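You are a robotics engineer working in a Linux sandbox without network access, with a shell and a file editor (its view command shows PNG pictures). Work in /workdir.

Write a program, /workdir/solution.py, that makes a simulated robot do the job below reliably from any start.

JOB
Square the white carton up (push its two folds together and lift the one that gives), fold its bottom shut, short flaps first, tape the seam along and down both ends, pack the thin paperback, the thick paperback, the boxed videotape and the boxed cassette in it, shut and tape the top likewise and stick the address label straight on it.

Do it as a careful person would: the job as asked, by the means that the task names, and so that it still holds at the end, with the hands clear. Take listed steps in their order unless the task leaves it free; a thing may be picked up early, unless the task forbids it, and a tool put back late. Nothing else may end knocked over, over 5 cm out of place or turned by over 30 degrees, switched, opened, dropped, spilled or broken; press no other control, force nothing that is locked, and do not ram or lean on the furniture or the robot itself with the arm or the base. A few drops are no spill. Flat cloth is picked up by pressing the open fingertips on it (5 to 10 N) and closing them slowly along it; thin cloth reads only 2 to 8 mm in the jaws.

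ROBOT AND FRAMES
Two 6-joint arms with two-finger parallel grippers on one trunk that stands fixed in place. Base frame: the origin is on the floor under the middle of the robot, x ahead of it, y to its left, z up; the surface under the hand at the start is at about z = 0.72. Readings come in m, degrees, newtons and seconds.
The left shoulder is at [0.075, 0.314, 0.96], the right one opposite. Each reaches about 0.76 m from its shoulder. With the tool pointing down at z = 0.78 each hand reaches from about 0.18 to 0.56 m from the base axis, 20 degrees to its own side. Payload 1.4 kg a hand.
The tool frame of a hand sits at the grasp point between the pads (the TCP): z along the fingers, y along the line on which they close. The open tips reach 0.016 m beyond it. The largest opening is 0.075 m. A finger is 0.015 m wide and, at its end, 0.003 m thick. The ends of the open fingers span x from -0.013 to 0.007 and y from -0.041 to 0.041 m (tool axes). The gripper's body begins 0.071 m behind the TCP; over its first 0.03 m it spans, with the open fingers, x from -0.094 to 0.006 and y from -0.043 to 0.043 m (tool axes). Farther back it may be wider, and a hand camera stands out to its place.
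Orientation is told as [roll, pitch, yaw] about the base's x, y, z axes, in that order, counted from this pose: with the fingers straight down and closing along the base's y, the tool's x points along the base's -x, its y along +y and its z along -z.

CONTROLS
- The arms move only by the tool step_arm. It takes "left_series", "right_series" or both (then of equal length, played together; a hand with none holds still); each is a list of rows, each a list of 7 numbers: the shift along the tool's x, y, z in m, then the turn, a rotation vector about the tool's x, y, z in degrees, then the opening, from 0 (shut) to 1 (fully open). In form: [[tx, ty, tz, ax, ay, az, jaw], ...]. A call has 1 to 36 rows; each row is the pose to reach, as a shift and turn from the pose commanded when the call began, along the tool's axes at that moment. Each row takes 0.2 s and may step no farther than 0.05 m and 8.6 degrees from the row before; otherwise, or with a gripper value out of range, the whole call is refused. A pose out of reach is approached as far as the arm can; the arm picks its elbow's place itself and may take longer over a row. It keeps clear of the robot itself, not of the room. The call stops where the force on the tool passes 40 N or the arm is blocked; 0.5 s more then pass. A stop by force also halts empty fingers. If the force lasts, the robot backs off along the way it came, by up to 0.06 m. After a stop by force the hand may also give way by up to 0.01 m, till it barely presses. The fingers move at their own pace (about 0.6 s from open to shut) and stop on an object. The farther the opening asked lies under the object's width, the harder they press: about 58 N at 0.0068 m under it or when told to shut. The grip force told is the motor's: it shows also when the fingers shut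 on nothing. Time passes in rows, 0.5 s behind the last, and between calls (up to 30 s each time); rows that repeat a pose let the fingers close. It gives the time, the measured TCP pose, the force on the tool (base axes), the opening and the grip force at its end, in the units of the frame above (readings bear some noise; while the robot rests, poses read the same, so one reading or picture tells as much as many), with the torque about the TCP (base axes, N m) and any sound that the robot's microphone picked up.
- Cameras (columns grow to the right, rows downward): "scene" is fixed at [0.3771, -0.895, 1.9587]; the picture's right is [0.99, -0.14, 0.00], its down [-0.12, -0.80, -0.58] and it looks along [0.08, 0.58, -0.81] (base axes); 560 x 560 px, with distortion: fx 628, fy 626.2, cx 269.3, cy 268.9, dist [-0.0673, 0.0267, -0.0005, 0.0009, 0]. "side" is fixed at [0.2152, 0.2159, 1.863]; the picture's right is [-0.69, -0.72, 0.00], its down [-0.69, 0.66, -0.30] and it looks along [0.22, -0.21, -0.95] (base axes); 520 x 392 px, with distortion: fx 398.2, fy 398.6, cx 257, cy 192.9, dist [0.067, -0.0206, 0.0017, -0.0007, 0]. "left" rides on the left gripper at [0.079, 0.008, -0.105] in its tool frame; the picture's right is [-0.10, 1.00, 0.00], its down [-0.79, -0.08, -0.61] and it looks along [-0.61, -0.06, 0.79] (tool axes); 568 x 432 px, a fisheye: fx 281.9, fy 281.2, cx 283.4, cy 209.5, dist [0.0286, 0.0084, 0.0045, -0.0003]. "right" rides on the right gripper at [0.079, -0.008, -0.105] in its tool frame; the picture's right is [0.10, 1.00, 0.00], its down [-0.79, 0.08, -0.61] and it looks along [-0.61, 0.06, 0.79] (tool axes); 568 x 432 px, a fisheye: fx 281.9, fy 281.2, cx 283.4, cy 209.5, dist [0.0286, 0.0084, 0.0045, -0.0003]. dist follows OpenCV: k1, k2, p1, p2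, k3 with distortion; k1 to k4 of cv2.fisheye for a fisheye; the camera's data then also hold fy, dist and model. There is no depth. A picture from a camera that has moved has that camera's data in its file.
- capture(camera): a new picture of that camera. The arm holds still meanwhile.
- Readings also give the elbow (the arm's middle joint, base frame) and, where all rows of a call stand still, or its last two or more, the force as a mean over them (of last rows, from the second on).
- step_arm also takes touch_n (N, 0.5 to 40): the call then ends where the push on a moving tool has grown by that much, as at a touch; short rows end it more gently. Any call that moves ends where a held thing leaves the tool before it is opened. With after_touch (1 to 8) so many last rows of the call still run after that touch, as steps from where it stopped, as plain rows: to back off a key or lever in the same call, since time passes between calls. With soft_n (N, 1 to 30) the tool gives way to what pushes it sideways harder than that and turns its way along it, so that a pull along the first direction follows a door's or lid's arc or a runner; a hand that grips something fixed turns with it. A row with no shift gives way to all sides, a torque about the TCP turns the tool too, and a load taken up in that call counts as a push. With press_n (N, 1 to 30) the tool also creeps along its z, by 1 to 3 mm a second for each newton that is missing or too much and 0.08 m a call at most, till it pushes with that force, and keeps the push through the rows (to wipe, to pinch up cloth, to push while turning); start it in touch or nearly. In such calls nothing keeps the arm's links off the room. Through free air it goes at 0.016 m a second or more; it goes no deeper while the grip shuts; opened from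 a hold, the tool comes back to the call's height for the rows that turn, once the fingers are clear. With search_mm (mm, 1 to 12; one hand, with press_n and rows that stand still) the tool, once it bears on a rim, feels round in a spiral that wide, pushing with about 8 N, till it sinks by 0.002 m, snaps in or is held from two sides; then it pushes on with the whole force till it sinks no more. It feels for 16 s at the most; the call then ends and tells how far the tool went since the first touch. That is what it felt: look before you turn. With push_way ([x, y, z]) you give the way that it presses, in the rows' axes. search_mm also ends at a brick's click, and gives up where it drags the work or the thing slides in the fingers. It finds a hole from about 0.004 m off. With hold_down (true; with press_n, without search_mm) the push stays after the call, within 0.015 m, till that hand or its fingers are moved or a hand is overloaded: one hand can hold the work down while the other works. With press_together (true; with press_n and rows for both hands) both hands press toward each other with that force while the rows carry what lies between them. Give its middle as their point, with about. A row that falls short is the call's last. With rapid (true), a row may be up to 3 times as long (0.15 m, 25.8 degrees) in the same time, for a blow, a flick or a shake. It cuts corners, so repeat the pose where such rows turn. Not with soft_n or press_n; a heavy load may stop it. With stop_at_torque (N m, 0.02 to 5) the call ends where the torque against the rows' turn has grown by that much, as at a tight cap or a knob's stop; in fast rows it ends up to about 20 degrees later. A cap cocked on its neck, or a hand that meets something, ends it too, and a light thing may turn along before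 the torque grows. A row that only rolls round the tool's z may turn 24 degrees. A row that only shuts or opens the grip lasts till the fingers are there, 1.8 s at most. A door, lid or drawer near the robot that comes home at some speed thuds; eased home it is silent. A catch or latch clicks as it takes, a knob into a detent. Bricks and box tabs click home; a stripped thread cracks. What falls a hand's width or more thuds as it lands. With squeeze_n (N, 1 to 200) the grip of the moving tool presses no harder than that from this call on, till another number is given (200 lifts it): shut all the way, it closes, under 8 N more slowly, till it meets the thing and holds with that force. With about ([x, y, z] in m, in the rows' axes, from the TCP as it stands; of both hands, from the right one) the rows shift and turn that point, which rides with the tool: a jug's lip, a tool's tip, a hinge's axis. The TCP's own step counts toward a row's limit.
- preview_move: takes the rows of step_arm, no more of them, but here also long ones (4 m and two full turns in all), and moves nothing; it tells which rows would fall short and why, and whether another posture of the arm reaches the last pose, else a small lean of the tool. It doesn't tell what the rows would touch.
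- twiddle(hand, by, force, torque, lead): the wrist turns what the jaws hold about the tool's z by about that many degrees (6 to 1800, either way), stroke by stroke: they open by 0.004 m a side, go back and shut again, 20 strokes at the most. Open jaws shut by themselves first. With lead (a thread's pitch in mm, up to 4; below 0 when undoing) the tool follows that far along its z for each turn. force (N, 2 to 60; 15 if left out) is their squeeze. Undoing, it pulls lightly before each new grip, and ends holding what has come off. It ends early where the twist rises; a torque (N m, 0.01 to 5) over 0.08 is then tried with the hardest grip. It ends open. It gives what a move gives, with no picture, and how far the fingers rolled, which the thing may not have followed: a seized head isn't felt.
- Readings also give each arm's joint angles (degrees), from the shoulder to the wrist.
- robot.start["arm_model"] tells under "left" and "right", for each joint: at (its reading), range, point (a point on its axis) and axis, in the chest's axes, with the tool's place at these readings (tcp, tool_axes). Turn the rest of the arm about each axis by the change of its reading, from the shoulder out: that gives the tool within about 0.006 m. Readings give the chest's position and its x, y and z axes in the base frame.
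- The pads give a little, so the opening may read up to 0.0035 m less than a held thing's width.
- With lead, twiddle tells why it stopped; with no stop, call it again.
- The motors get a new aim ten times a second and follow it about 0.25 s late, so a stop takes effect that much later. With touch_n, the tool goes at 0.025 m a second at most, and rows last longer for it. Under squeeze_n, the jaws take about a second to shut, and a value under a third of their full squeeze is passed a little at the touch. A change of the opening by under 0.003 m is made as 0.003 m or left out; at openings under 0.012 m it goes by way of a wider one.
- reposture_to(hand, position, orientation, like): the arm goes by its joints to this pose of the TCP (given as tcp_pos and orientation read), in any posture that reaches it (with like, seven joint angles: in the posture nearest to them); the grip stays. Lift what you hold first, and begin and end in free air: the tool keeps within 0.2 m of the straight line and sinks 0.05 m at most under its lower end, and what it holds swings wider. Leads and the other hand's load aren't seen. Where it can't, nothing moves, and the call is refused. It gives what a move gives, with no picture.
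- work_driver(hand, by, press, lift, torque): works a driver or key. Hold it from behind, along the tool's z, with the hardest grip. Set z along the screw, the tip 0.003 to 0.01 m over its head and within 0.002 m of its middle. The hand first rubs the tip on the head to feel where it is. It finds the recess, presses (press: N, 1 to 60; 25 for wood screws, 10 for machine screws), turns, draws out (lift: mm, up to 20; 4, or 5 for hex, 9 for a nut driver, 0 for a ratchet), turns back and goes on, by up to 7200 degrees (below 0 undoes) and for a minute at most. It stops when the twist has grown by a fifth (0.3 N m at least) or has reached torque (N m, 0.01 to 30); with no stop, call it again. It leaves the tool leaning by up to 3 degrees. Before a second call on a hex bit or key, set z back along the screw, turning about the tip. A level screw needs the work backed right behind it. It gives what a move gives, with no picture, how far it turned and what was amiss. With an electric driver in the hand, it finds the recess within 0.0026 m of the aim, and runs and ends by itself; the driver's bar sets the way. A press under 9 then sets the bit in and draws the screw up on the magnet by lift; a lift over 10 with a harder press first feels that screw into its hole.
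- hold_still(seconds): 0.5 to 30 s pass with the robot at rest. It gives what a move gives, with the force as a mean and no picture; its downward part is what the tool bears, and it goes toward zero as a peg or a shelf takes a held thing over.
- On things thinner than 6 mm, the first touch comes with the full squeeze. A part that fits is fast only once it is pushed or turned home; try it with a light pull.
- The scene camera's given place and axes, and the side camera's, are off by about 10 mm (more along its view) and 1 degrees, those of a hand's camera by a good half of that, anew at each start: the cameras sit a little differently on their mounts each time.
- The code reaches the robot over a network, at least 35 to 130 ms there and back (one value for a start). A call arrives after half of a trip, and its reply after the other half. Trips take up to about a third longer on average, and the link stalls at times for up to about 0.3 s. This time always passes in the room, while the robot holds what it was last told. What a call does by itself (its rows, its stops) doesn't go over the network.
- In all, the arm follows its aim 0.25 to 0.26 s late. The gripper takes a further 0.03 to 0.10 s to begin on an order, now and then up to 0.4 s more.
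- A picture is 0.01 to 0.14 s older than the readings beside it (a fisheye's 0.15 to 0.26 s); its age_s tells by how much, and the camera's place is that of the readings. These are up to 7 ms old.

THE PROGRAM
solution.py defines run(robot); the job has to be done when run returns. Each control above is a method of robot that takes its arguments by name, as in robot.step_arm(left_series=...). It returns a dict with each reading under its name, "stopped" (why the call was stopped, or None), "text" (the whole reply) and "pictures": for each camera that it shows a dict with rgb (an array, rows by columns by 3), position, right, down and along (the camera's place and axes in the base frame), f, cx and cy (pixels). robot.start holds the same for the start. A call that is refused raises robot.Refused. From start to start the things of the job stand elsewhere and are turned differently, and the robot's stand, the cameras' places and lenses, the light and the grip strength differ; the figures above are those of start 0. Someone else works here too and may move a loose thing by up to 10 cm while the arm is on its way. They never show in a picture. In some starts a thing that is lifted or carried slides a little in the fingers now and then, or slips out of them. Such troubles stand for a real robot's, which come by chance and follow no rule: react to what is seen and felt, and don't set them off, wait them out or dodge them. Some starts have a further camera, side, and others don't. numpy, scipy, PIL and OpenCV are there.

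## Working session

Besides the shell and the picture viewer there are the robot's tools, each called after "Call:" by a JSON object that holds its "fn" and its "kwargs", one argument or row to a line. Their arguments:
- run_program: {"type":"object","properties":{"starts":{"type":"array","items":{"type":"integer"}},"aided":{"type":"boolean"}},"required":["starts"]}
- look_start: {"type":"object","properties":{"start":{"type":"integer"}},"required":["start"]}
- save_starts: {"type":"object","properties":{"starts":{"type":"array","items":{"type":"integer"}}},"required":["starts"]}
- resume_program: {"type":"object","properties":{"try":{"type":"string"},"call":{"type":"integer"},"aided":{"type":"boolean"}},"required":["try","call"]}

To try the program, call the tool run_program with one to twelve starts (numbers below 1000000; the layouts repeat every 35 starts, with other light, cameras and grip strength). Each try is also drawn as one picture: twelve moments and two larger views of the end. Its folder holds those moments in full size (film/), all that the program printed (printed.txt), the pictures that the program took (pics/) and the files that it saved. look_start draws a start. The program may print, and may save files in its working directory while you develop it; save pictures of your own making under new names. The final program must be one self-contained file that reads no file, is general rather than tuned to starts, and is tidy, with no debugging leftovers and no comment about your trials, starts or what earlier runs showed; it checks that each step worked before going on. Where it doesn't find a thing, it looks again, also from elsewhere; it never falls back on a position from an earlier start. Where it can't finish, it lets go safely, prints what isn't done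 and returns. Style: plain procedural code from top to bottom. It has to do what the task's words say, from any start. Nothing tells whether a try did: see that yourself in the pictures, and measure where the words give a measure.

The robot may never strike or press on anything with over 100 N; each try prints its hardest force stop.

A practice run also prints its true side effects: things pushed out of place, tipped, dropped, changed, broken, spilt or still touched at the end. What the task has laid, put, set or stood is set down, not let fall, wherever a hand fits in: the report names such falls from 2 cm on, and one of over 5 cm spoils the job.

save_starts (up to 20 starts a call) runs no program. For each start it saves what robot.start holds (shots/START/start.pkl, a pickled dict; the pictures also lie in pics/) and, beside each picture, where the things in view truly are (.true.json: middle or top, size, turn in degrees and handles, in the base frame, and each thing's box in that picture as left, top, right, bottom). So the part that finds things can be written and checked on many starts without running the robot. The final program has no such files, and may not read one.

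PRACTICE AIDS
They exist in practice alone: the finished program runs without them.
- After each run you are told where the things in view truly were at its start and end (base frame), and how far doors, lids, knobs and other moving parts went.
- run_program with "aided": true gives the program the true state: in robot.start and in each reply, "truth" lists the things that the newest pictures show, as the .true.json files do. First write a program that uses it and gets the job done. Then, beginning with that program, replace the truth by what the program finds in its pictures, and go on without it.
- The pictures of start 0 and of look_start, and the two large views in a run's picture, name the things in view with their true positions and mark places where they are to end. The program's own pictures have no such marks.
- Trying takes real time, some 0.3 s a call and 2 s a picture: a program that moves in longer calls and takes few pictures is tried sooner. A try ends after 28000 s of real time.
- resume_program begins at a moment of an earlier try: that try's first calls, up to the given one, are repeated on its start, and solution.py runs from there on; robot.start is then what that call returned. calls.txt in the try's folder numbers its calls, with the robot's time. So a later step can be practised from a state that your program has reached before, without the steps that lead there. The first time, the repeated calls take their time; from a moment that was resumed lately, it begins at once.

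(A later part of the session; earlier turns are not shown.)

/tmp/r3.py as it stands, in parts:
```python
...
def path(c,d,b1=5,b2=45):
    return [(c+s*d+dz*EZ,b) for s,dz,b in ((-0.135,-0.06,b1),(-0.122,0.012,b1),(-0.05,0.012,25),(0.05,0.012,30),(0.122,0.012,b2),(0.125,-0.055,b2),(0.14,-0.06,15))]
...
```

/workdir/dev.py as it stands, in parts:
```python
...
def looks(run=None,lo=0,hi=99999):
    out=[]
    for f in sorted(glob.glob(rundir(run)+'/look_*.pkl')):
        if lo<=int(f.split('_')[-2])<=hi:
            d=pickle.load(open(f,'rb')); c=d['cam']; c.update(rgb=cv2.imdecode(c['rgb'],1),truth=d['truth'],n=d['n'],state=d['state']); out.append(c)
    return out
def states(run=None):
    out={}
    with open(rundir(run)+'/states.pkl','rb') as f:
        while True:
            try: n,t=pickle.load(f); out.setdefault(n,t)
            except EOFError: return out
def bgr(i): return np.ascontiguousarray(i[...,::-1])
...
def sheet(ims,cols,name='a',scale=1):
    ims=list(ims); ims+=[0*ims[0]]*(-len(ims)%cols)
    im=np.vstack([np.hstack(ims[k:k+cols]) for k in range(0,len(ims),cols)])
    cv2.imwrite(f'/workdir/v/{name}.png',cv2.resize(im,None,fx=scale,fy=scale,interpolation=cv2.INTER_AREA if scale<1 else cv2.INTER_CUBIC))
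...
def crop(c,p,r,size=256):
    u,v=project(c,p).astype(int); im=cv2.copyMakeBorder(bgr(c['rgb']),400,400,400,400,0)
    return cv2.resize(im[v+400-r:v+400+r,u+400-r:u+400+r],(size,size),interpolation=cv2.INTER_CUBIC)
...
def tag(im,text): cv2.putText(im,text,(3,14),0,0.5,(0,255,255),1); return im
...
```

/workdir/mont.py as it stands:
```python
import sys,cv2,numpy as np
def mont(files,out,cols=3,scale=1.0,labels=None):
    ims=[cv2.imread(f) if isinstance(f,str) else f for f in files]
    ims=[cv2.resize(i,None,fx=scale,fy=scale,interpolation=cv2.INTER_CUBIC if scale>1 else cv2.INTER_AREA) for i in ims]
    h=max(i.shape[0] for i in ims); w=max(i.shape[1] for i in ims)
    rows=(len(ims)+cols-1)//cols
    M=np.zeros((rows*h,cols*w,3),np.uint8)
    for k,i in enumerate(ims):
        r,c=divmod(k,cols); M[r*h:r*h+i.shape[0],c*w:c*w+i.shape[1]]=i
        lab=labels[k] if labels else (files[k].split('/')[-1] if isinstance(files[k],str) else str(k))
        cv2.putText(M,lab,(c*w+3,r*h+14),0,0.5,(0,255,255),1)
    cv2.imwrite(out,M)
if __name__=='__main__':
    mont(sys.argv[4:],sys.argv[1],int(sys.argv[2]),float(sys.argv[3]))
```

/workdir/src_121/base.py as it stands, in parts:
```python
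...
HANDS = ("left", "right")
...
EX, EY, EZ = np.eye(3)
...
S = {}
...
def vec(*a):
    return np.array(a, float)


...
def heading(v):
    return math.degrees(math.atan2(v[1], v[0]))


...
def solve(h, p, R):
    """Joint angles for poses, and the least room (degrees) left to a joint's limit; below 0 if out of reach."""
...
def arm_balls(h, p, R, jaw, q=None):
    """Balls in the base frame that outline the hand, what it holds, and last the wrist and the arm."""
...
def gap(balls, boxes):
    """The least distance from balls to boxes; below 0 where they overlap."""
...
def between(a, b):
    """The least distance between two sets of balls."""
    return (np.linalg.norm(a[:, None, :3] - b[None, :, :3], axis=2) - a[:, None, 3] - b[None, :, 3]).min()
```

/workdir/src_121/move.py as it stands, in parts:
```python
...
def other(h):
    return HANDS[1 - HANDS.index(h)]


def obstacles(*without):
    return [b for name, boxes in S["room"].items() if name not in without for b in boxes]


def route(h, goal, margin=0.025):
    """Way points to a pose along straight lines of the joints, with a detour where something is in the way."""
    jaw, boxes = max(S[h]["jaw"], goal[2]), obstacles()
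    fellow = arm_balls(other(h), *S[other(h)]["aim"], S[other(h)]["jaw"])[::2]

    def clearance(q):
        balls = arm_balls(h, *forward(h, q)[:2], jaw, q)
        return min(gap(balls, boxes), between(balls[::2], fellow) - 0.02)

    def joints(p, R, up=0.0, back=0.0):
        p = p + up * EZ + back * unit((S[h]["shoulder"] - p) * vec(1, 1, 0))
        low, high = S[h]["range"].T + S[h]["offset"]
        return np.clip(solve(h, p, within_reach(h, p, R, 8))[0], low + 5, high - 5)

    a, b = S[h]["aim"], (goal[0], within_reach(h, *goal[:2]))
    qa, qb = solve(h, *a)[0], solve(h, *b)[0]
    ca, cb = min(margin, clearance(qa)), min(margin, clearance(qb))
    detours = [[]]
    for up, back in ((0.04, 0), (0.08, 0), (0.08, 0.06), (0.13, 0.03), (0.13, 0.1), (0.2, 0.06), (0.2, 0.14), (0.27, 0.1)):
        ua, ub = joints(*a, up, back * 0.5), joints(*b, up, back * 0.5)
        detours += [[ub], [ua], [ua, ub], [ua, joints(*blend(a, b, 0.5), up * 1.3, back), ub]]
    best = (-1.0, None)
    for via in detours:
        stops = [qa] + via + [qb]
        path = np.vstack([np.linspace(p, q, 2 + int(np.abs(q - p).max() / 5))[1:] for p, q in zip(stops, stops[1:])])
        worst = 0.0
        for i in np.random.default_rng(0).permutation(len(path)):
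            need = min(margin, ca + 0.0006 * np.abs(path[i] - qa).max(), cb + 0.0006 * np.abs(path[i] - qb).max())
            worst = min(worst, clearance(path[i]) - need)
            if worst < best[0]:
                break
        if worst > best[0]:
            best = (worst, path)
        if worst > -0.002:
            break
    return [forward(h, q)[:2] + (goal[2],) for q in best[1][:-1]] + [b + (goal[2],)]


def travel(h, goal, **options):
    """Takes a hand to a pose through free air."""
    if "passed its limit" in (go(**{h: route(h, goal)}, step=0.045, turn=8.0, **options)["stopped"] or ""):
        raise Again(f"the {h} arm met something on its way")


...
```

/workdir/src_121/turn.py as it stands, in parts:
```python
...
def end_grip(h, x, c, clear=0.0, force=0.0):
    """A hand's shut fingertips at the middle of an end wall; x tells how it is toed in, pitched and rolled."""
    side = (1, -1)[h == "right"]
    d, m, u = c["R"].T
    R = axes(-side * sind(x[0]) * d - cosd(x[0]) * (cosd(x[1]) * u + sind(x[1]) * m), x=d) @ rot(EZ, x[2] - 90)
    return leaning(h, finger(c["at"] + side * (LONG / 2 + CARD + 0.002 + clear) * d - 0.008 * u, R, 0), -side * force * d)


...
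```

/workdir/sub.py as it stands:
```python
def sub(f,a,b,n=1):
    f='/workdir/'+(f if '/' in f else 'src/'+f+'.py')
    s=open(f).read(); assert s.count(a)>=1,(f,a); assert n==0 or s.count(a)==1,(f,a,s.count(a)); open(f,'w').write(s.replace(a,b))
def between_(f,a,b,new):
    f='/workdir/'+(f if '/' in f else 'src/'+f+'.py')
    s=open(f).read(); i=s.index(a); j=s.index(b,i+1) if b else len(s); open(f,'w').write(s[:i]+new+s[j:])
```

```bash
cd /workdir; cat src/dbg.py | head -230; cat src/fold.py
```

```text
# ---------------------------------------------------------------- debugging
import pickle as _pickle, base64 as _b64, zlib as _zlib
np.set_printoptions(precision=4, suppress=True, linewidth=200)
_shots = [0]
_RESUME = None


def log(*a):
    a = [round(float(x), 4) if isinstance(x, (float, np.floating)) else x for x in a]
    with open("log.txt", "a") as f:
        print(*a, file=f)


def show(tag, hands=HANDS):
    r = S["last"]
    out = f"[{tag}] t={r.get('time')} {(r.get('stopped') or '')[:70]}"
    for h in hands:
        m = S[h]
        out += f"\n   {h[0]} p={m['p']} err={np.round((m['p'] - m['aim'][0]) * 1000)} rerr={np.round(rotvec(m['R'] @ m['aim'][1].T))} F={m['force']} w={m['width']} q={np.round(m['q'])}"
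    log(out)


def snap(*names):
    return [look(n) for n in names or S["fixed"] if n in S]


def truth():
    return S["truth"]


def tt(tag=""):
    out = f"   T {tag} t={S['last'].get('time')}:"
    parts = []
    for n, t in truth().items():
        if not t.get("fresh"):
            continue
        if n == "white carton":
            out += f" C{t['centre']} yaw {t['yaw']} tilt {t['tilt']};"
        elif "now" in t:
            w = n.split()
            parts.append(f"{w[3][0]}{w[2][0]}={t['now']:g}")
    log(out, " ".join(sorted(parts)))


class _Proxy:
    def __init__(self, robot, n):
        self._r, self.n, self.start, self.Refused = robot, n, robot.start, robot.Refused

    def __getattr__(self, name):
        f = getattr(self._r, name)

        def call(**kw):
            _save()
            r = f(**kw)
            self.n += 1
            _seen(r)
            if r.get("stopped") and "as much as was asked" not in r["stopped"]:
                log("   !! call", self.n, name, r["stopped"][:150])
            if "sound" in r.get("text", "") or "heard" in r.get("text", ""):
                log("   ~~ call", self.n, [l for l in r["text"].split("\n") if "sound" in l or "heard" in l])
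            return r
        return call


def _seen(r):
    for t in S.setdefault("truth", {}).values():
        t["fresh"] = False
    for t in r.get("truth") or []:
        S["truth"][t["name"]] = dict(t, fresh=True)


_saved = set()
def _save(force=False):
    if S["robot"].n in _saved and not force:
        return
    _saved.add(S["robot"].n)
    st = {k: v for k, v in S.items() if k not in ("robot", "cams")}
    st["last"] = {k: v for k, v in st["last"].items() if k != "pictures"}
    with open("states.pkl", "ab") as f:
        _pickle.dump((S["robot"].n, st), f)


_play = play
def play(tracks, **options):
    _save()
    return _play(tracks, **options)


def mark(name):
    _save(True)
    log("#### mark", name, "call", S["robot"].n, "t", S["last"].get("time"))


_begin = begin
def begin(robot):
    if _RESUME:
        states = _pickle.loads(_zlib.decompress(_b64.b64decode(_RESUME)))
        key = lambda r: np.r_[r["left_joint angles"], r["right_joint angles"], r["time"]]
        n, st = min(states, key=lambda s: np.abs(key(s[1]["last"]) - key(robot.start)).sum())
        S.update(st)
        S["room"]["trunk"] = [box((-0.035, 0, 0.665), (0.41, 0.92, 0.41))]
        for h in HANDS:
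            S[h] = {**dict(load=[], weight=None, unsure=False), **S[h]}
        S["robot"] = _Proxy(robot, n)
        note(robot.start if "left_joint angles" in robot.start else S["last"])
    else:
        _begin(_Proxy(robot, 0))
    _seen(robot.start)
    return S["robot"]


_look = look
def look(h):
    cam = _look(h)
    ok, jpg = cv2.imencode(".png", cam["rgb"])
    _pickle.dump(dict(cam=dict(cam, rgb=jpg), truth=S.get("truth"), n=S["robot"].n, state={k: v for k, v in S.items() if k not in ('robot', 'last', 'truth', 'cams')}), open(f"look_{S['robot'].n:04d}_{h}.pkl", "wb"))
    return cam


def align():
    """the rigid 2-D map from the true frame to mine"""
    T = truth()
    if "address label" not in T:
        return
    a = [T["address label"]["centre"], T["blue tape gun"]["handles"][0], (vec(*T["thin paperback"]["centre"]) + T["boxed cassette"]["centre"]) / 2]
    a, b = np.array(a)[:, :2], np.array([S["label"][0], S["gun"][0], S["rack"][0]])[:, :2]
    R = square((b - b.mean(0)).T @ (a - a.mean(0)))
    S["frame"] = (R, b.mean(0) - R @ a.mean(0))


def mine(p):
    R, t = S.get("frame", (np.eye(2), 0))
    return np.r_[R @ np.array(p[:2]) + t, p[2]]


def check(tag, hands=()):
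    """the standing carton's estimate against the truth"""
    c, T = S["carton"], truth()
    out = f"   [{tag}] t={S['last'].get('time')} n={S['robot'].n} at {np.round(c['at'] * 1000)} az {heading(c['R'][:, 0]):.1f} sh {c['shear']:.0f} fl {np.round(c['flaps'][0])} seen {c.get('seen', 0):.2f}"
    t = T.get("white carton")
    if t and t["fresh"]:
        R, _ = S.get("frame", (np.eye(2), 0))
        w = mine(t["centre"]); k = 1 if (w - c["at"]) @ c["R"][:, 1] > 0 else 3
        mid, _, o = wall(c, k)
        out += f" | err {np.round(1000 * (mid + o * CARD / 2 - w) @ c['R'])} {wrapped(heading(c['R'][:, 0]) - t['yaw'] - heading(R[:, 0]), 180):.1f} tilt {t['tilt']}"
    end = "top" if not S["racked"] else "bottom"
    out += " | " + " ".join(f"{n.split()[2][0]}{t['now']:.0f}" for n, t in sorted(T.items()) if t["fresh"] and (end + " flap" in n or "left wall" in n))
    log(out)
    for h in hands:
        top = c["at"] + HIGH / 2 * c["R"][:, 2]
        log("       ", h[0], "tip", np.round(1000 * (finger_now(h) - top) @ c["R"]), "err", np.round(1000 * (S[h]["p"] - S[h]["aim"][0]) @ c["R"]),
            "rerr", np.round(rotvec(S[h]["R"] @ S[h]["aim"][1].T) @ c["R"]), "F", np.round(S[h]["force"] @ c["R"]), "w", S[h]["width"])


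def true_grip():
    """the hand's pose in the gun's frame, from the truth"""
    g, r = truth()["blue tape gun"], S["right"]
    h = mine(g["handles"][0]); u = unit(mine(g["centre"]) - h)
    y = r["R"][:, 1] * np.sign(S["grip"][1][1, 1]); y = unit(y - u * (y @ u))
    Rg = np.column_stack([u, y, np.cross(u, y)]) @ rot(EZ, -math.degrees(math.atan2(0.018, 0.0925)))
    return Rg.T @ (r["p"] - h), Rg.T @ r["R"]


def tg(tag):
    g = truth().get("blue tape gun")
    if not g or not g["fresh"]:
        return log("   G", tag, "unseen", "w", S["right"]["width"])
    G, mineG = true_grip(), S["grip"]
    log("   G", tag, "n", S["robot"].n, "handle", np.round(1000 * mine(g["handles"][0])), g["yaw"], g["tilt"], "w", S["right"]["width"], "grip", np.round(1000 * mineG[0]), "true", np.round(1000 * G[0]),
        "rot", np.round(rotvec(G[1] @ mineG[1].T), 1), "err", np.round(1000 * (S["right"]["p"] - S["right"]["aim"][0])), "q", np.round(S["right"]["q"]))


def report(step):
    if S["robot"].start.get("truth") or truth():
        snap("side" if "side" in S else "scene")
    g = S["grip"]; a = roller_now(); R = S["carton"]["R"]
    if "blue tape gun" in truth():
        S["grip"] = true_grip()
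    b = roller_now(); X = (S["right"]["R"] @ S["grip"][1].T)[:, 0]; S["grip"] = g
    t = truth().get("white carton"); err = ""
    if t and t["fresh"]:
        c = S["carton"]; w = mine(t["centre"]); mid, _, o = wall(c, 1 if (w - c["at"]) @ R[:, 1] > 0 else 3)
        err = np.round(1000 * (w - mid - o * CARD / 2) @ R), t["yaw"]
    log("   R", S["robot"].n, np.round(vec(*step) * (1000, 1000, 1, 1, 1)), "is", np.round(1000 * a), np.round(1000 * b), "beta", round(heading((-X[2], -X @ R[:, 0]))), "trim", np.round(S["trim"] * 1000), "carton", *err)


def ti(tag, names=ITEMS, rel=False):
    """the items' true places"""
    out = f"   I {tag} n={S['robot'].n}:"
    for n in names:
        t = truth().get(n)
        if t and t["fresh"]:
            p = mine(t["centre"])
            if rel:
                out += f" {n.split()[rel - 1][:5]} {np.round(1000 * (p - rim_at(0, 0, -HIGH + CARD)) @ S['carton']['R'])} y{wrapped(t['yaw'] - heading(S['carton']['R'][:, 0]), 180):.0f} t{t['tilt']}"
            else:
                out += f" {np.round(1000 * p)} y{t['yaw']} t{t['tilt']}"
    log(out)


def tl(rel=0):
    t = truth().get("address label")
    if not t or not t["fresh"]:
        return log("   A unseen")
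    p = mine(t["centre"]); c = S["carton"]
    log("   A", S["robot"].n, np.round(1000 * ((p - rim_at(0, 0, CARD)) @ c["R"] if rel else p)), "yaw", wrapped(t["yaw"] + 90 - rel * heading(c["R"][:, 0]), 180), "tilt", t["tilt"], t["size"], t.get("foot_top_z"), {k: v for k, v in t.items() if k not in "name centre size yaw tilt foot_top_z fresh".split()})


def skip(k):
    return k < len(S.setdefault("done", []))


def passed(k, name):
    S["done"].append(name)
    if k == 0:
        align()
    mark(name)


# ---------------------------------------------------------------- folding an end shut

def rim_at(d=0.0, m=0.0, z=0.0):
    """A point told from the middle of the carton's upper rim, along and across the seam."""
    c = S["carton"]
    return c["at"] + c["R"] @ vec(d, m, HIGH / 2 + z)


def on_flap(k, angle, up_by, off=0.0, clear=0.0):
    hinge, along, up, out = flap(S["carton"], k, angle)
    return hinge + up_by * up + (off if k in (0, 3) else -off) * along + (CARD + clear) * out


def pinch(k, angle, lean, off, up_by, jaw):
    """The way point at which the fingers straddle a flap, leaning in its plane toward the robot."""
    _, along, up, out = flap(S["carton"], k, angle)
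    along = along if k in (0, 3) else -along
    return on_flap(k, angle, up_by, off, -CARD / 2), axes(-cosd(lean) * up - sind(lean) * along, x=cosd(lean) * along - sind(lean) * up), jaw


def tilted(yaw, along, across):
    """Tool axes that lean along and across the seam."""
    R = S["carton"]["R"]
    return axes(-R @ vec(math.tan(math.radians(along)), math.tan(math.radians(across)), 1), x=R @ rot(EZ, yaw) @ EX)


def short_pinch(k, angle, up_by=0.068, jaw=0.0):
    return pinch(k, angle, 32, -0.002, up_by, jaw)


def take_flap(h, k, ways, squeeze, needed=True):
    """Pinches a flap and tells its angle; ways gives the way points before it and round it for that angle."""
    for guess in (0, 35, 50, 15, -30, 50):
        before, there = ways(S["carton"]["flaps"][0, k])
        go(**{h: [before, there]}, step=0.02, rest=1)
        settle(times=k % 2, **{h: there})
        go(**{h: (None, None, 0)}, rest=2, squeeze_n=squeeze)
        log("   flap", k, S[h]["width"])
        if 0.001 < S[h]["width"] < 0.012:
            return S["carton"]["flaps"][0, k]
        go(**{h: [there] * 3 + [before]})
        S["carton"]["flaps"][0, k] = guess
        watch(*HANDS)
    if needed:
        raise Trouble("a flap is not gripped")
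    return 50


def crease_short(k):
    """The right hand bends a short flap in till it stays aslant, and keeps hold of it; one that lies in already may be missed."""
    def ways(angle):
        return short_pinch(k, angle, 0.125, 0.6), short_pinch(k, angle, jaw=0.6)
    angle = S["carton"]["flaps"][0, k]
    approach(right=ways(angle)[0])
    angle = take_flap("right", k, ways, 40, angle < 30)
    go(right=[short_pinch(k, a) for a in (10, 20, 30, 40) if a > angle] + [short_pinch(k, 50)], rest=10)
    go(right=[short_pinch(k, a) for a in (37, 24)], rest=1)
    S["carton"]["flaps"][0, k] = 24


def crease_near_flap():
    bring(WORK)
    crease_short(0)
    go(right=[short_pinch(0, 24, jaw=0.3), short_pinch(0, 24, jaw=0.6), short_pinch(0, 24, 0.125, 0.6)])


def fold_short_flaps(depth):
    """Ends with the right hand's open fingertips holding both short flaps down by this depth."""
    crease_short(2)
    watch("left"); check("creased 2")

    def push(angle, force, clear=0.0):
        way = finger(on_flap(0, angle, np.interp(angle, (30, 60, 100), (0.06, 0.056, 0.048)), 0, clear),
                     tilted(0, np.interp(angle, (30, 95), (42, 55)), 0), 0)
        return leaning("left", way, -force * flap(S["carton"], 0, angle)[3])

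    def bear(force):
        return leaning("left", finger(on_flap(0, 106, 0.044), tilted(0, 74, 0), 0), -force * EZ, rim_at(0.105))
    travel("left", push(20, 0, 0.025))
    go(left=[push(*step) for step in ((25, 0), (40, 2), (55, 3.5), (70, 4.5), (85, 5.5), (100, 6))] + [bear(6), moved(bear(13), -0.004 * EZ)], step=0.012)
    watch(flaps=(100, 0, 24, 0)); check("bear", ["left"])

    def press(angle, lean, force, off=0.0, jaw=0.6):
        R, out = short_pinch(2, lean)[1], flap(S["carton"], 2, angle)[3]
        return leaning("right", finger(on_flap(2, angle, 0.056, off, 0.0023), R, jaw, np.sign(R[:, 1] @ flap(S["carton"], 2, lean)[3])), -force * out)
    go(right=[press(26, 24, 0, 0, jaw) for jaw in (0.2, 0.4, 0.6)] + [press(*step) for step in (
        (40, 24, 2), (55, 20, 3.5), (70, 14, 5, 0.005), (85, 7, 5, 0.01), (100, 0, 5, 0.012), (120, 0, 5, 0.012))], step=0.012, rest=15)
    watch(flaps=(100, 0, 110, 0)); check("pressed", ["right"])
    go(right=[plug(-0.006, 0.6, -0.035), plug(-0.006, 0.8, -0.018), plug(-0.006, 1, -0.003), plug(-0.006, 1, -0.002, 0.025)], step=0.008)
    watch(); check("slid", ["right"])
    for _ in range(4):
        lack = (rim_at(-0.001) - finger_now("right")) @ S["carton"]["R"][:, 0]
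        if abs(lack) > 0.03:
            S["carton"]["flaps"][0] = 50, 0, 35, 0
            raise Again("the fingertips don't lie on both short flaps")
        if abs(lack) > 0.002:
            go(right=(S["right"]["aim"][0] + np.clip(0.7 * lack, -0.004, 0.004) * S["carton"]["R"][:, 0],), step=0.003)
    go(right=moved(S["right"]["aim"] + (1,), (0.006 - depth) * EZ))
    go(left=[moved(bear(0), 0.02 * EZ), finger(rim_at(0.1, 0, 0.04), tilted(0, 55, 0), 0), finger(rim_at(0.16, 0, 0.05), tilted(0, 55, 0), 0)])
    watch(); check("plugged", ["right"])


def plug(z, jaw=1.0, d=0.0, m=0.018):
    return finger(rim_at(d, m, z), tilted(90, 0, 22), jaw)


def crease_long(k, plugged=False):
    """Bends a long flap over the short ones till it stays aslant; a right hand that holds these down draws out meanwhile."""
    lean = next((lean for lean in (76, 73, 70) if solve("left", *pinch(k, 78, lean, 0.104, 0.058, 0)[:2])[1] > 0), 67)

    def way(angle, jaw=0.0, off=0.104):
        return pinch(k, angle, lean, off, 0.058, jaw)

    def bend(*angles):
        """Bends the flap on. Where it meets a short flap, it wedges the fingers apart, and is let go."""
        reply = go(left=[way(a) for a in angles], rest=1)
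        log("   bent", angles[-1], S["left"]["width"], S["left"]["force"])
        if reply["stopped"] or S["left"]["width"] > 0.0038:
            go(left=[way(15), way(0), way(0, 0.5), way(0, 0.5), way(0, 0.5, 0.17)])
            S["carton"]["flaps"][0, [0, 2, k]] = 50, 50, 0
            raise Again("a short flap has sprung up")
    if not plugged:
        approach(left=way(S["carton"]["flaps"][0, k], 0.5, 0.17))
    angle = take_flap("left", k, lambda a: (way(a, 0.5, 0.17), way(a, 0.5)), 200)
    if plugged:
        try:
            bend(10, 20)
            bend(30, 40, 54)
        finally:
            go(right=[plug(0), plug(0.03, 0.5, 0, 0.024), plug(0.1, 0, 0, 0.048)])
        aside("right")
        angle = 54
    bend(*[a for a in (10, 20, 30, 40, 54, 62, 70) if a > angle], 78)
    log("   lean", lean); snap(); check("78", ["left"])
    note(S["robot"].hold_still(seconds=15))
    go(left=[way(a) for a in (66, 55, 44)] + [way(44, 0.4)] * 2 + [way(44, 0.4, 0.175)])
    S["carton"]["flaps"][0, [0, 2, k]] = 88, 88, 40
    put_carton(S["carton"])


def fold_three_flaps(depth):
    bring(WORK, 0.03, 7); check("creased 0")
    fold_short_flaps(depth)
    crease_long(3, True)


def crease_last_flap():
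    if "parking" not in S:
        S["parking"] = parking()
    bring(TAPING, 0.04, 10, room_to_tape)
    S["carton"]["flaps"][0, 1] = 0
    crease_long(1)


def crease_long_flaps():
    """Creases the long flaps till both lean in so far that one open hand spans the gap."""
    for least in (34, 33, 31, 29):
        bring(TAPING, 0.04, 10, room_to_tape); check("creased")
        k = min((1, 3), key=lambda k: S["carton"]["flaps"][0, k])
        if S["carton"]["flaps"][0, k] > least:
            return
        crease_long(k)
    raise Trouble("a long flap doesn't stay bent")


def hold_shut():
    crease_long_flaps()
    approach(left=on_both(44, 0 * EZ, 0.055, 0.15))
    go(left=on_both(44, 0 * EZ, 0.055))
    reach_to("left", on_both(44, 0 * EZ, 0.02), 1)
    go(left=[on_both(angle, -force * EZ) for angle, force in ((44, 0), (55, 4), (66, 9), (78, 14), (90, 18))], step=0.012)
    watch("right", flaps=(90, 88, 90, 88)); check("held", ["left"])
    _, across, height = (finger_now("left") - rim_at()) @ S["carton"]["R"]
    if abs(across) > 0.006 or height > 0.012:
        go(left=[on_both(44, 0 * EZ), on_both(44, 0 * EZ, 0.055)])
        S["carton"]["flaps"][0, 1::2] = 40
        raise Again("the long flaps are not both held down")


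def on_both(angle, force, above=0.0, d=0.05):
    """The left hand with a fingertip on each long flap."""
    jaw = min(1.0, (0.0768 - 0.053 * sind(angle)) / 0.04)
    return leaning("left", finger(rim_at(d, 0, 0.053 * cosd(angle) + 0.003 + above), tilted(0, 60, 0), jaw), force)
```

```bash
cd /workdir; cat runs/129_start165/log.txt | cut -c1-240 | sed -n 36,66p; sed -n 184,215p runs/129_start165/calls.txt | cut -c1-200
```

```text
   fit [ 0.4558 -0.1414  0.7991] -65.8415 92.0106 0.8439
   T after t=179.4: C[0.471, -0.146, 0.722] yaw -67.0 tilt 0; bb=0 bf=0.6 bl=0 br=0.5 tb=0 wb=88.2 wl=91.8 wr=91.8
#### mark square the carton up call 105 t 179.4
   stand [ 0.03   40.     29.0639] 0.0245 [ 0.44  -0.03   0.858] 130.0 0.0024
   width 0.0083
   [stood] t=213.6 n=125 at [447. -20. 858.] az 131.3 sh 88 fl [-0.  0. -1. -0.] seen 0.74 | err [ 4. -2. -1.] -0.0 tilt 90 | b-1 f1 l0 l88 r0
#### mark stand the carton bottom up call 125 t 213.6
   bring 0 1.0
   flap 0 0.0027
#### mark crease the near bottom flap call 140 t 233.0
   bring 0 1.0
   [creased 0] t=237.1 n=146 at [453. -13. 858.] az 133.0 sh 86 fl [21. -0.  1. -0.] seen 0.76 | err [ 1. -1. -1.] -0.3 tilt 90 | b-1 f-0 l24 l86 r0
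   flap 2 0.0027
   [creased 2] t=252.9 n=157 at [457. -17. 859.] az 134.8 sh 86 fl [15. -1. 20. -0.] seen 0.74 | err [-3. -1. -4.] -0.5 tilt 90 | b-3 f-0 l24 l84 r22
   [bear] t=259.8 n=161 at [455. -16. 859.] az 133.4 sh 88 fl [108.  -1.  19.  -1.] seen 0.77 | err [-1. -0. -4.] 0.1 tilt 90 | b-3 f-2 l106 l88 r22
        l tip [61.  3. -8.] err [-31.  -6.  55.] rerr [-4. 13. -1.] F [ 6.  1. 17.] w 0.0
   [pressed] t=266.6 n=164 at [452. -20. 859.] az 130.5 sh 91 fl [109.   0. 110.  -3.] seen 0.80 | err [-1. -0. -3.] 0.2 tilt 90 | b-3 f-1 l106 l90 r125
        r tip [-40.   7. -28.] err [ 2. -5.  6.] rerr [-1.  0.  1.] F [1. 0. 4.] w 0.0445
   [slid] t=269.6 n=167 at [448. -23. 859.] az 128.1 sh 93 fl [109.   2. 110.  -3.] seen 0.74 | err [-0. -0. -3.] -0.2 tilt 90 | b-3 f-1 l106 l92 r99
        r tip [-5. 20. -7.] err [-2. -0. -1.] rerr [-0.  1.  1.] F [-1. -7.  1.] w 0.075
   [plugged] t=274.1 n=172 at [443. -15. 859.] az 127.6 sh 91 fl [104.   0. 110.  -3.] seen 0.80 | err [ 2. -0. -1.] 0.3 tilt 90 | b-3 f-1 l98 l92 r109
        r tip [ -9.  23. -23.] err [1. 2. 1.] rerr [-0.  0.  0.] F [ 1. -1.  3.] w 0.0748
   flap 3 0.0027
   bent 20 0.0027 [4.8 1.  1.8]
   bent 54 0.0027 [0.4 0.8 4.8]
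   bent 78 0.0027 [0.7 0.  4.7]
   lean 67
   [78] t=290.4 n=182 at [443. -15. 859.] az 127.6 sh 91 fl [104.   0. 110.  -3.] seen 0.80 | err [ 2. -2. -1.] 0.3 tilt 89 | b74 f-1 l89 l91 r88
        l tip [ 89. -24.  17.] err [-2.  1.  5.] rerr [ 2.  2. -0.] F [-0. -1.  5.] w 0.0027
#### mark fold the short bottom flaps call 184 t 309.3
   parking [  0.0528   0.1106 -77.9965] 0.015
184 309.3 s step_arm
185 313.8 s step_arm
186 314.6 s step_arm
187 314.7 s capture
188 314.9 s capture
189 315.0 s capture
190 315.1 s capture
191 321.9 s step_arm
192 326.1 s step_arm
193 326.2 s capture
194 326.4 s capture
195 327.3 s step_arm
196 329.6 s step_arm
197 330.4 s step_arm
198 332.6 s step_arm
199 336.1 s step_arm
200 340.0 s step_arm
201 340.1 s capture
202 340.2 s capture
203 340.3 s capture
204 340.5 s capture
205 347.4 s step_arm
206 351.7 s step_arm
207 351.8 s capture
208 351.9 s capture
209 352.9 s step_arm
210 355.1 s step_arm
211 356.1 s step_arm
212 358.3 s step_arm
213 362.3 s step_arm
214 366.4 s step_arm
215 366.5 s capture
```

```bash
cd /workdir; rm -f v/a.png; cat > /tmp/a.py <<'E'
exec(open('dev.py').read())
r='129_start165'
L=looks(r,185,222)
ims=[]
for c in L:
    t=c['truth'].get('white carton'); 
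    print(c['n'],c['name'],t and (t['centre'],t['yaw'],t['fresh']), c['state']['carton']['at'].round(3), round(heading(c['state']['carton']['R'][:,0])), c['state']['carton']['flaps'][0].round())
    if c['name'] in('scene','side'):
        ims.append(tag(crop(c,vec(0.44,0.02,0.85),130 if c['name']=='scene' else 110,330),f"{c['n']} {c['name']}"))
sheet(ims[:12],4)
E
python3 /tmp/a.py
```

```text
187 scene ([0.417, -0.055, 0.859], -51.0, True) [ 0.443 -0.015  0.859] 128 [88.  0. 88. 40.]
188 side ([0.417, -0.055, 0.859], -51.0, True) [ 0.443 -0.015  0.859] 128 [88.  0. 88. 40.]
189 left ([0.417, -0.055, 0.859], -51.0, True) [ 0.443 -0.015  0.859] 128 [88.  0. 88. 40.]
190 right ([0.417, -0.055, 0.859], -51.0, True) [ 0.443 -0.015  0.859] 128 [88.  0. 88. 40.]
193 scene ([0.463, -0.046, 0.859], -37.0, True) [ 0.463 -0.004  0.858] 128 [89. -1. 87. 41.]
194 side ([0.463, -0.046, 0.859], -37.0, True) [ 0.463 -0.004  0.858] 128 [89. -1. 87. 41.]
201 scene ([0.457, -0.041, 0.859], -38.0, True) [0.495 0.018 0.858] 143 [89.  2. 85. 45.]
202 side ([0.457, -0.041, 0.859], -38.0, True) [0.495 0.018 0.858] 143 [89.  2. 85. 45.]
203 left ([0.457, -0.041, 0.859], -38.0, True) [0.495 0.018 0.858] 143 [89.  2. 85. 45.]
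204 right ([0.457, -0.041, 0.859], -38.0, True) [0.495 0.018 0.858] 143 [89.  2. 85. 45.]
207 scene ([0.523, -0.029, 0.859], -18.0, True) [0.49  0.022 0.858] 141 [87.  1. 84. 44.]
208 side ([0.523, -0.029, 0.859], -18.0, True) [0.49  0.022 0.858] 141 [87.  1. 84. 44.]
215 scene ([0.523, -0.03, 0.859], -18.0, True) [0.533 0.046 0.858] 162 [90.  3. 86. 45.]
216 side ([0.523, -0.03, 0.859], -18.0, True) [0.533 0.046 0.858] 162 [90.  3. 86. 45.]
217 left ([0.523, -0.03, 0.859], -18.0, True) [0.533 0.046 0.858] 162 [90.  3. 86. 45.]
218 right ([0.523, -0.03, 0.859], -18.0, True) [0.533 0.046 0.858] 162 [90.  3. 86. 45.]
221 scene ([0.581, 0.004, 0.859], 2.0, True) [0.533 0.047 0.859] 162 [90. -1. 86. 44.]
222 side ([0.581, 0.004, 0.859], 3.0, True) [0.533 0.047 0.859] 162 [90. -1. 86. 44.]
```

View /workdir/v/a.png

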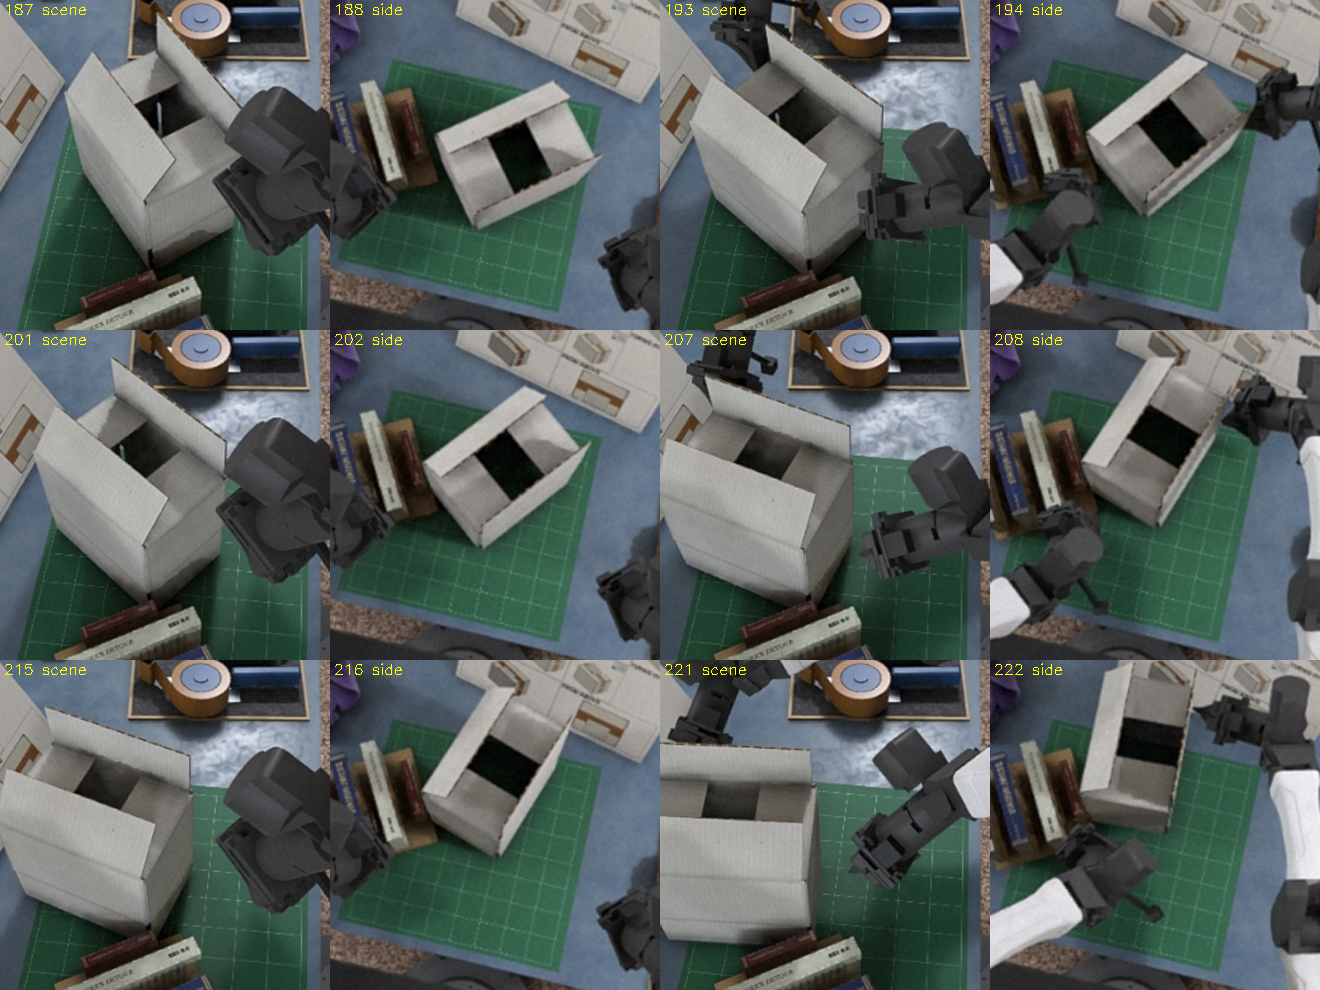

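```bash
cd /workdir; cat > /tmp/a.py <<'E'
exec(open('dev.py').read())
log=print
r='129_start165'
st=states(r)
for n,x in ((191,[0.442,-0.033,132.015,36.045,40.851,4.132,36.423,34.197,-1.487]),(205,[0.438,-0.042,134.92,38.703,40.274,0.004,30.787,40.101,2.575])):
    S.clear(); S.update(st[n]); c=S['carton']
    print(n,c['at'],heading(c['R'][:,0]))
    goal=end_grip('right',x[6:],c,0.025)
    print('goal',goal[0], solve('right',*goal[:2]))
    W=route('right',goal)
    for w in W:
        b=arm_balls('right',*w[:2],0.0)
        g={k:round(1000*gap(b,v)) for k,v in S['room'].items() if gap(b,v)<0.04}
        print(w[0].round(3),solve('right',*w[:2])[0].round(),round(float(solve('right',*w[:2])[1]),1),g)
    print('after',st[n+1]['right']['p'],st[n+1]['right']['aim'][0], st[n+1]['last']['text'][:600])
    print(S['right']['jaw'],S['right']['width'])
E
python3 /tmp/a.py
```

```text
191 [ 0.4632 -0.0043  0.8581] 128.17138693271627
goal [ 0.5508 -0.1262  0.8594] (array([  7.3438,  70.6294,  30.4027,  72.8225,  41.6301, -40.5991]), array(-3.3736))
[ 0.316 -0.192  1.004] [ 17. -13. 114.  54.  77. -21.] 36.2 {}
[ 0.333 -0.185  1.007] [ 17.  -8. 109.  55.  75. -22.] 35.4 {}
[ 0.35  -0.177  1.008] [ 16.  -3. 104.  55.  72. -23.] 34.6 {}
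[ 0.368 -0.17   1.007] [ 15.   2. 100.  56.  70. -24.] 33.8 {}
[ 0.385 -0.164  1.005] [ 15.   6.  95.  57.  68. -26.] 33.0 {}
[ 0.403 -0.158  1.001] [ 14.  11.  90.  58.  66. -27.] 32.2 {}
[ 0.42  -0.152  0.995] [ 14.  16.  86.  59.  64. -28.] 31.4 {'carton': 29}
[ 0.437 -0.147  0.988] [ 13.  21.  81.  59.  61. -29.] 30.6 {'carton': 11}
[ 0.454 -0.142  0.979] [ 12.  26.  76.  60.  59. -31.] 29.8 {'carton': -1}
[ 0.47  -0.138  0.968] [ 12.  31.  72.  61.  57. -32.] 29.0 {'carton': -1}
[ 0.485 -0.135  0.956] [ 11.  36.  67.  62.  55. -33.] 28.2 {'carton': 1}
[ 0.499 -0.132  0.943] [ 10.  41.  62.  63.  52. -34.] 27.4 {'carton': 7}
[ 0.512 -0.13   0.928] [ 10.  46.  58.  63.  50. -36.] 23.8 {'carton': 4, 'far': 24}
[ 0.524 -0.128  0.912] [  9.  51.  53.  64.  48. -37.] 19.2 {'carton': 10, 'far': 2}
[ 0.534 -0.127  0.895] [  8.  56.  48.  65.  46. -38.] 14.5 {'carton': 16, 'far': -14}
[ 0.543 -0.127  0.878] [  8.  61.  44.  66.  43. -39.] 9.8 {'carton': 21, 'far': -25}
[ 0.551 -0.126  0.859] [  7.  66.  39.  67.  41. -41.] 5.2 {'carton': 25, 'far': -35}
after [ 0.5494 -0.1271  0.8586] [ 0.5508 -0.1262  0.8594] time: 326.1
left_tcp_pos: [0.3711, 0.1, 0.8745]
left_orientation: [-35.5, -44.4, 31.7]
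left_wrist_force: [-1.4, 1.2, 1.0]
left_wrist_torque: [0.05, 0.05, -0.1]
left_width: 0.0
left_grasp_force: 42.4
left_joint angles: [36.2, -0.6, 0.0, 148.8, -20.5, 108.0, 44.1]
left_elbow: [0.074, 0.2901, 1.2238]
right_tcp_pos: [0.564, -0.1308, 0.8663]
right_orientation: [34.3, -40.9, 40.5]
right_wrist_force: [-10.4, 0.1, 0.3]
right_wrist_torque: [-0.04, -0.03, 0.0]
right_width: 0.0
right_grasp_force: 15.2
right_joint angles: [6.7, 64.3, 0.0, 40.2, 63.3, 39.7, -41.3]
right_elbow: [0.3158, -0.2698, 1.0749]
rig
0 0.0
205 [0.49   0.0223 0.8585] 141.40261255816134
goal [ 0.6012 -0.0768  0.8602] (array([ 11.7045,  79.8242,  13.7764,  79.019 ,  41.345 , -44.7096]), array(-63.0347))
[ 0.319 -0.19   1.005] [ 18. -14. 114.  53.  77. -21.] 37.3 {}
[ 0.338 -0.18   1.009] [ 17.  -9. 109.  52.  75. -22.] 37.6 {}
[ 0.358 -0.17   1.011] [ 17.  -4. 105.  52.  72. -24.] 37.9 {}
[ 0.378 -0.161  1.011] [ 16.   1. 100.  52.  70. -25.] 38.1 {}
[ 0.398 -0.152  1.01 ] [ 16.   6.  96.  52.  68. -26.] 38.4 {}
[ 0.418 -0.143  1.007] [ 16.  10.  92.  51.  65. -28.] 38.7 {}
[ 0.438 -0.135  1.002] [ 15.  15.  87.  51.  63. -29.] 38.9 {}
[ 0.458 -0.127  0.996] [ 15.  20.  83.  51.  61. -30.] 39.2 {}
[ 0.477 -0.119  0.988] [ 14.  25.  78.  51.  58. -32.] 39.5 {'carton': 27}
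[ 0.495 -0.112  0.979] [ 14.  30.  74.  50.  56. -33.] 39.8 {'carton': 9}
[ 0.512 -0.106  0.968] [ 14.  34.  69.  50.  54. -35.] 35.7 {'carton': -1}
[ 0.529 -0.1    0.956] [ 13.  39.  65.  50.  52. -36.] 31.3 {'carton': 0}
[ 0.544 -0.095  0.943] [ 13.  44.  61.  49.  49. -37.] 26.9 {'carton': 0}
[ 0.558 -0.09   0.928] [ 12.  49.  56.  49.  47. -39.] 22.4 {'carton': 2, 'far': 20}
[ 0.571 -0.086  0.912] [ 12.  54.  52.  49.  45. -40.] 18.0 {'carton': 3, 'far': -3}
[ 0.583 -0.082  0.896] [ 12.  59.  47.  49.  42. -42.] 13.6 {'carton': 12, 'far': -24}
[ 0.593 -0.079  0.878] [ 11.  63.  43.  48.  40. -43.] 9.1 {'carton': 21, 'far': -36}
[ 0.601 -0.077  0.86 ] [ 11.  68.  39.  48.  38. -44.] 4.7 {'carton': 25, 'far': -46}
after [ 0.6001 -0.0783  0.8588] [ 0.6012 -0.0768  0.8602] time: 351.7
left_tcp_pos: [0.3737, 0.1015, 0.8726]
left_orientation: [-41.2, -40.2, 49.6]
left_wrist_force: [-0.1, 0.5, 2.8]
left_wrist_torque: [0.06, 0.07, -0.06]
left_width: 0.0
left_grasp_force: 42.5
left_joint angles: [39.3, 1.0, 0.0, 148.1, -18.4, 118.1, 60.1]
left_elbow: [0.079, 0.285, 1.2239]
right_tcp_pos: [0.6131, -0.0827, 0.8696]
right_orientation: [16.5, -57.2, 61.2]
right_wrist_force: [-10.9, -1.0, -0.4]
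right_wrist_torque: [-0.03, 0.07, -0.07]
right_width: 0.0
right_grasp_force: 10.4
right_joint angles: [10.3, 66.5, 0.0, 39.0, 45.5, 36.4, -45.1]
right_elbow: [0.318, -0.253, 1.065]
0.25 0.019
```

```bash
cd /workdir; rm -f v/a.png; cat > /tmp/a.py <<'E'
exec(open('dev.py').read())
r='129_start165'
st=states(r); S.clear(); S.update(st[191])
for b in S['room']['far']: print((b[0]-b[1]*EX)[:2].round(3),end=' ')
print()
for n,t in S['truth'].items():
    if 'carton' not in n: print(n,t['centre'],t.get('size'),t.get('yaw'))
L=looks(r,193,194)
ims=[cv2.resize(bgr(c['rgb']),(640,int(640*c['rgb'].shape[0]/c['rgb'].shape[1]))) for c in L]
ims=[cv2.copyMakeBorder(i,0,640-i.shape[0],0,0,0) for i in ims]
sheet(ims,2)
E
python3 /tmp/a.py
```

```text
[ 0.735 -0.25 ] [ 0.665 -0.2  ] [ 0.675 -0.15 ] [ 0.685 -0.1  ] [ 0.705 -0.05 ] [ 0.715 -0.   ] [0.725 0.05 ] [0.735 0.1  ] [0.745 0.15 ] 
thin paperback [0.417, 0.339, 0.782] [0.108, 0.176, 0.02] -60.0
thick paperback [0.445, 0.29, 0.783] [0.11, 0.178, 0.03] -60.0
boxed videotape [0.475, 0.239, 0.78] [0.105, 0.19, 0.027] -60.0
boxed cassette [0.501, 0.193, 0.763] [0.07, 0.109, 0.017] -60.0
address label [0.354, -0.523, 0.803] [0.076, 0.114, 0.0] -84.0
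label feeder [0.38, -0.521, 0.765] [0.12, 0.118, 0.075] -84.0
blue tape gun [0.404, -0.376, 0.757] [0.307, 0.125, 0.058] 8.0
taping board [0.412, -0.45, 0.724] [0.27, 0.34, 0.008] -84.0
order rack [0.459, 0.266, 0.735] [0.205, 0.2, 0.03] -60.0
```

View /workdir/v/a.png

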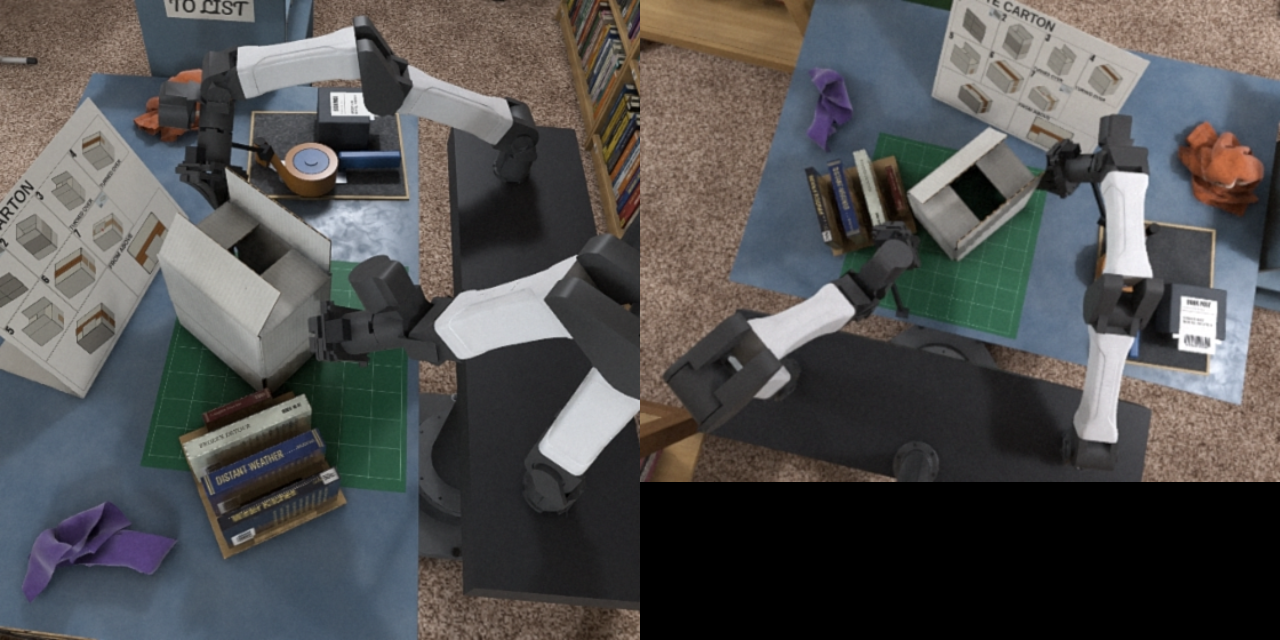

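```bash
cd /workdir; cp -r src src_129; cat > /tmp/e.py <<'E'
exec(open('sub.py').read())
sub('move','''    jaw, boxes = max(S[h]["jaw"], goal[2]), obstacles()
    fellow =''','''    jaw = max(S[h]["jaw"], goal[2])
    fellow =''')
sub('move','''        return min(gap(balls, boxes), between(balls[::2], fellow) - 0.02)''','''        return vec(*[gap(balls, boxes) for boxes in S["room"].values()], between(balls[::2], fellow) - 0.02)''')
sub('move','''    ca, cb = min(margin, clearance(qa)), min(margin, clearance(qb))''','''    ca, cb = clearance(qa), clearance(qb)''')
sub('move','''            need = min(margin, ca + 0.0006 * np.abs(path[i] - qa).max(), cb + 0.0006 * np.abs(path[i] - qb).max())
            worst = min(worst, clearance(path[i]) - need)''','''            need = np.minimum(ca + 0.0006 * np.abs(path[i] - qa).max(), cb + 0.0006 * np.abs(path[i] - qb).max())
            worst = min(worst, *(clearance(path[i]) - np.minimum(need, margin)))''')
E
python3 /tmp/e.py; cat > exp/routecmp.py <<'E'
exec(open('dev.py').read())
import inspect,time
new_route=route
src=open('src_129/move.py').read(); a=src.index('def route'); b=src.index('def travel'); exec(src[a:b].replace('def route','def old_route'))
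def stats(h,W,jaw):
    g={}
    for w in W:
        b=arm_balls(h,*w[:2],jaw)
        for k,v in S['room'].items(): g[k]=min(g.get(k,1),gap(b,v))
    P=np.array([S[h]['aim'][0]]+[w[0] for w in W])
    return round(float(np.linalg.norm(np.diff(P,axis=0),axis=1).sum()),2),{k[:6]:round(1000*v) for k,v in g.items() if v<0.022}
T=[0,0];N=0
for r in sys.argv[1:]:
    st=states(r); ns=sorted(st)
    for n in ns:
        if n+1 not in st: continue
        for h in HANDS:
            a,b=st[n][h],st[n+1][h]
            if 'aim' not in a or np.linalg.norm(a['aim'][0]-b['aim'][0])<0.13 or np.linalg.norm(st[n][other(h)]['aim'][0]-st[n+1][other(h)]['aim'][0])>0.01: continue
            S.clear(); S.update(st[n]); goal=b['aim']+(b['jaw'],)
            t=time.time(); W0=old_route(h,goal); t1=time.time(); W1=new_route(h,goal); T[0]+=t1-t; T[1]+=time.time()-t1; N+=1
            if len(W0)!=len(W1) or np.linalg.norm(W0[len(W0)//2][0]-W1[len(W1)//2][0])>0.002:
                jaw=max(S[h]['jaw'],goal[2])
                print(r[-3:],n,h[0],len(S.get('done',[])),stats(h,W0,jaw),'->',stats(h,W1,jaw))
print(N,T)
E
python3 exp/routecmp.py 129_start165 129_start167 129_start150
```

```text
165 111 l 2 (0.52, {'trunk': 20}) -> (0.44, {'trunk': 20})
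165 191 r 5 (0.33, {'carton': -1, 'far': -35}) -> (0.57, {'far': -35})
165 199 r 5 (0.3, {'carton': 17, 'far': -4}) -> (0.33, {'carton': 21, 'far': 3})
165 205 r 5 (0.39, {'carton': -2, 'far': -46}) -> (0.58, {'carton': 19, 'far': -46})
165 219 r 5 (0.47, {'carton': -16, 'far': -36}) -> (0.73, {'carton': -16, 'far': -36})
167 207 l 4 (0.16, {'carton': -2}) -> (0.14, {'carton': -1})
167 336 r 6 (0.18, {'carton': -25}) -> (0.24, {'carton': -7})
167 379 l 7 (0.51, {'trunk': 12, 'carton': 12}) -> (0.4, {'trunk': 12, 'carton': 16})
167 616 l 14 (0.16, {'carton': -1}) -> (0.31, {'carton': -2})
167 717 r 16 (0.18, {'carton': -25}) -> (0.3, {'carton': -10})
167 772 r 18 (0.39, {'carton': 7, 'gun': 3}) -> (0.44, {'carton': 7, 'gun': 3})
150 286 r 6 (0.23, {'carton': -9}) -> (0.21, {'carton': -22})
150 329 l 7 (0.51, {'trunk': 5, 'carton': 11}) -> (0.4, {'trunk': 5, 'carton': 14})
150 648 r 16 (0.18, {'carton': -25}) -> (0.21, {'carton': -21})
150 722 r 18 (0.23, {'trunk': 9, 'label': 17}) -> (0.34, {'trunk': 9})
259 [14.532805681228638, 18.776811122894287]
```

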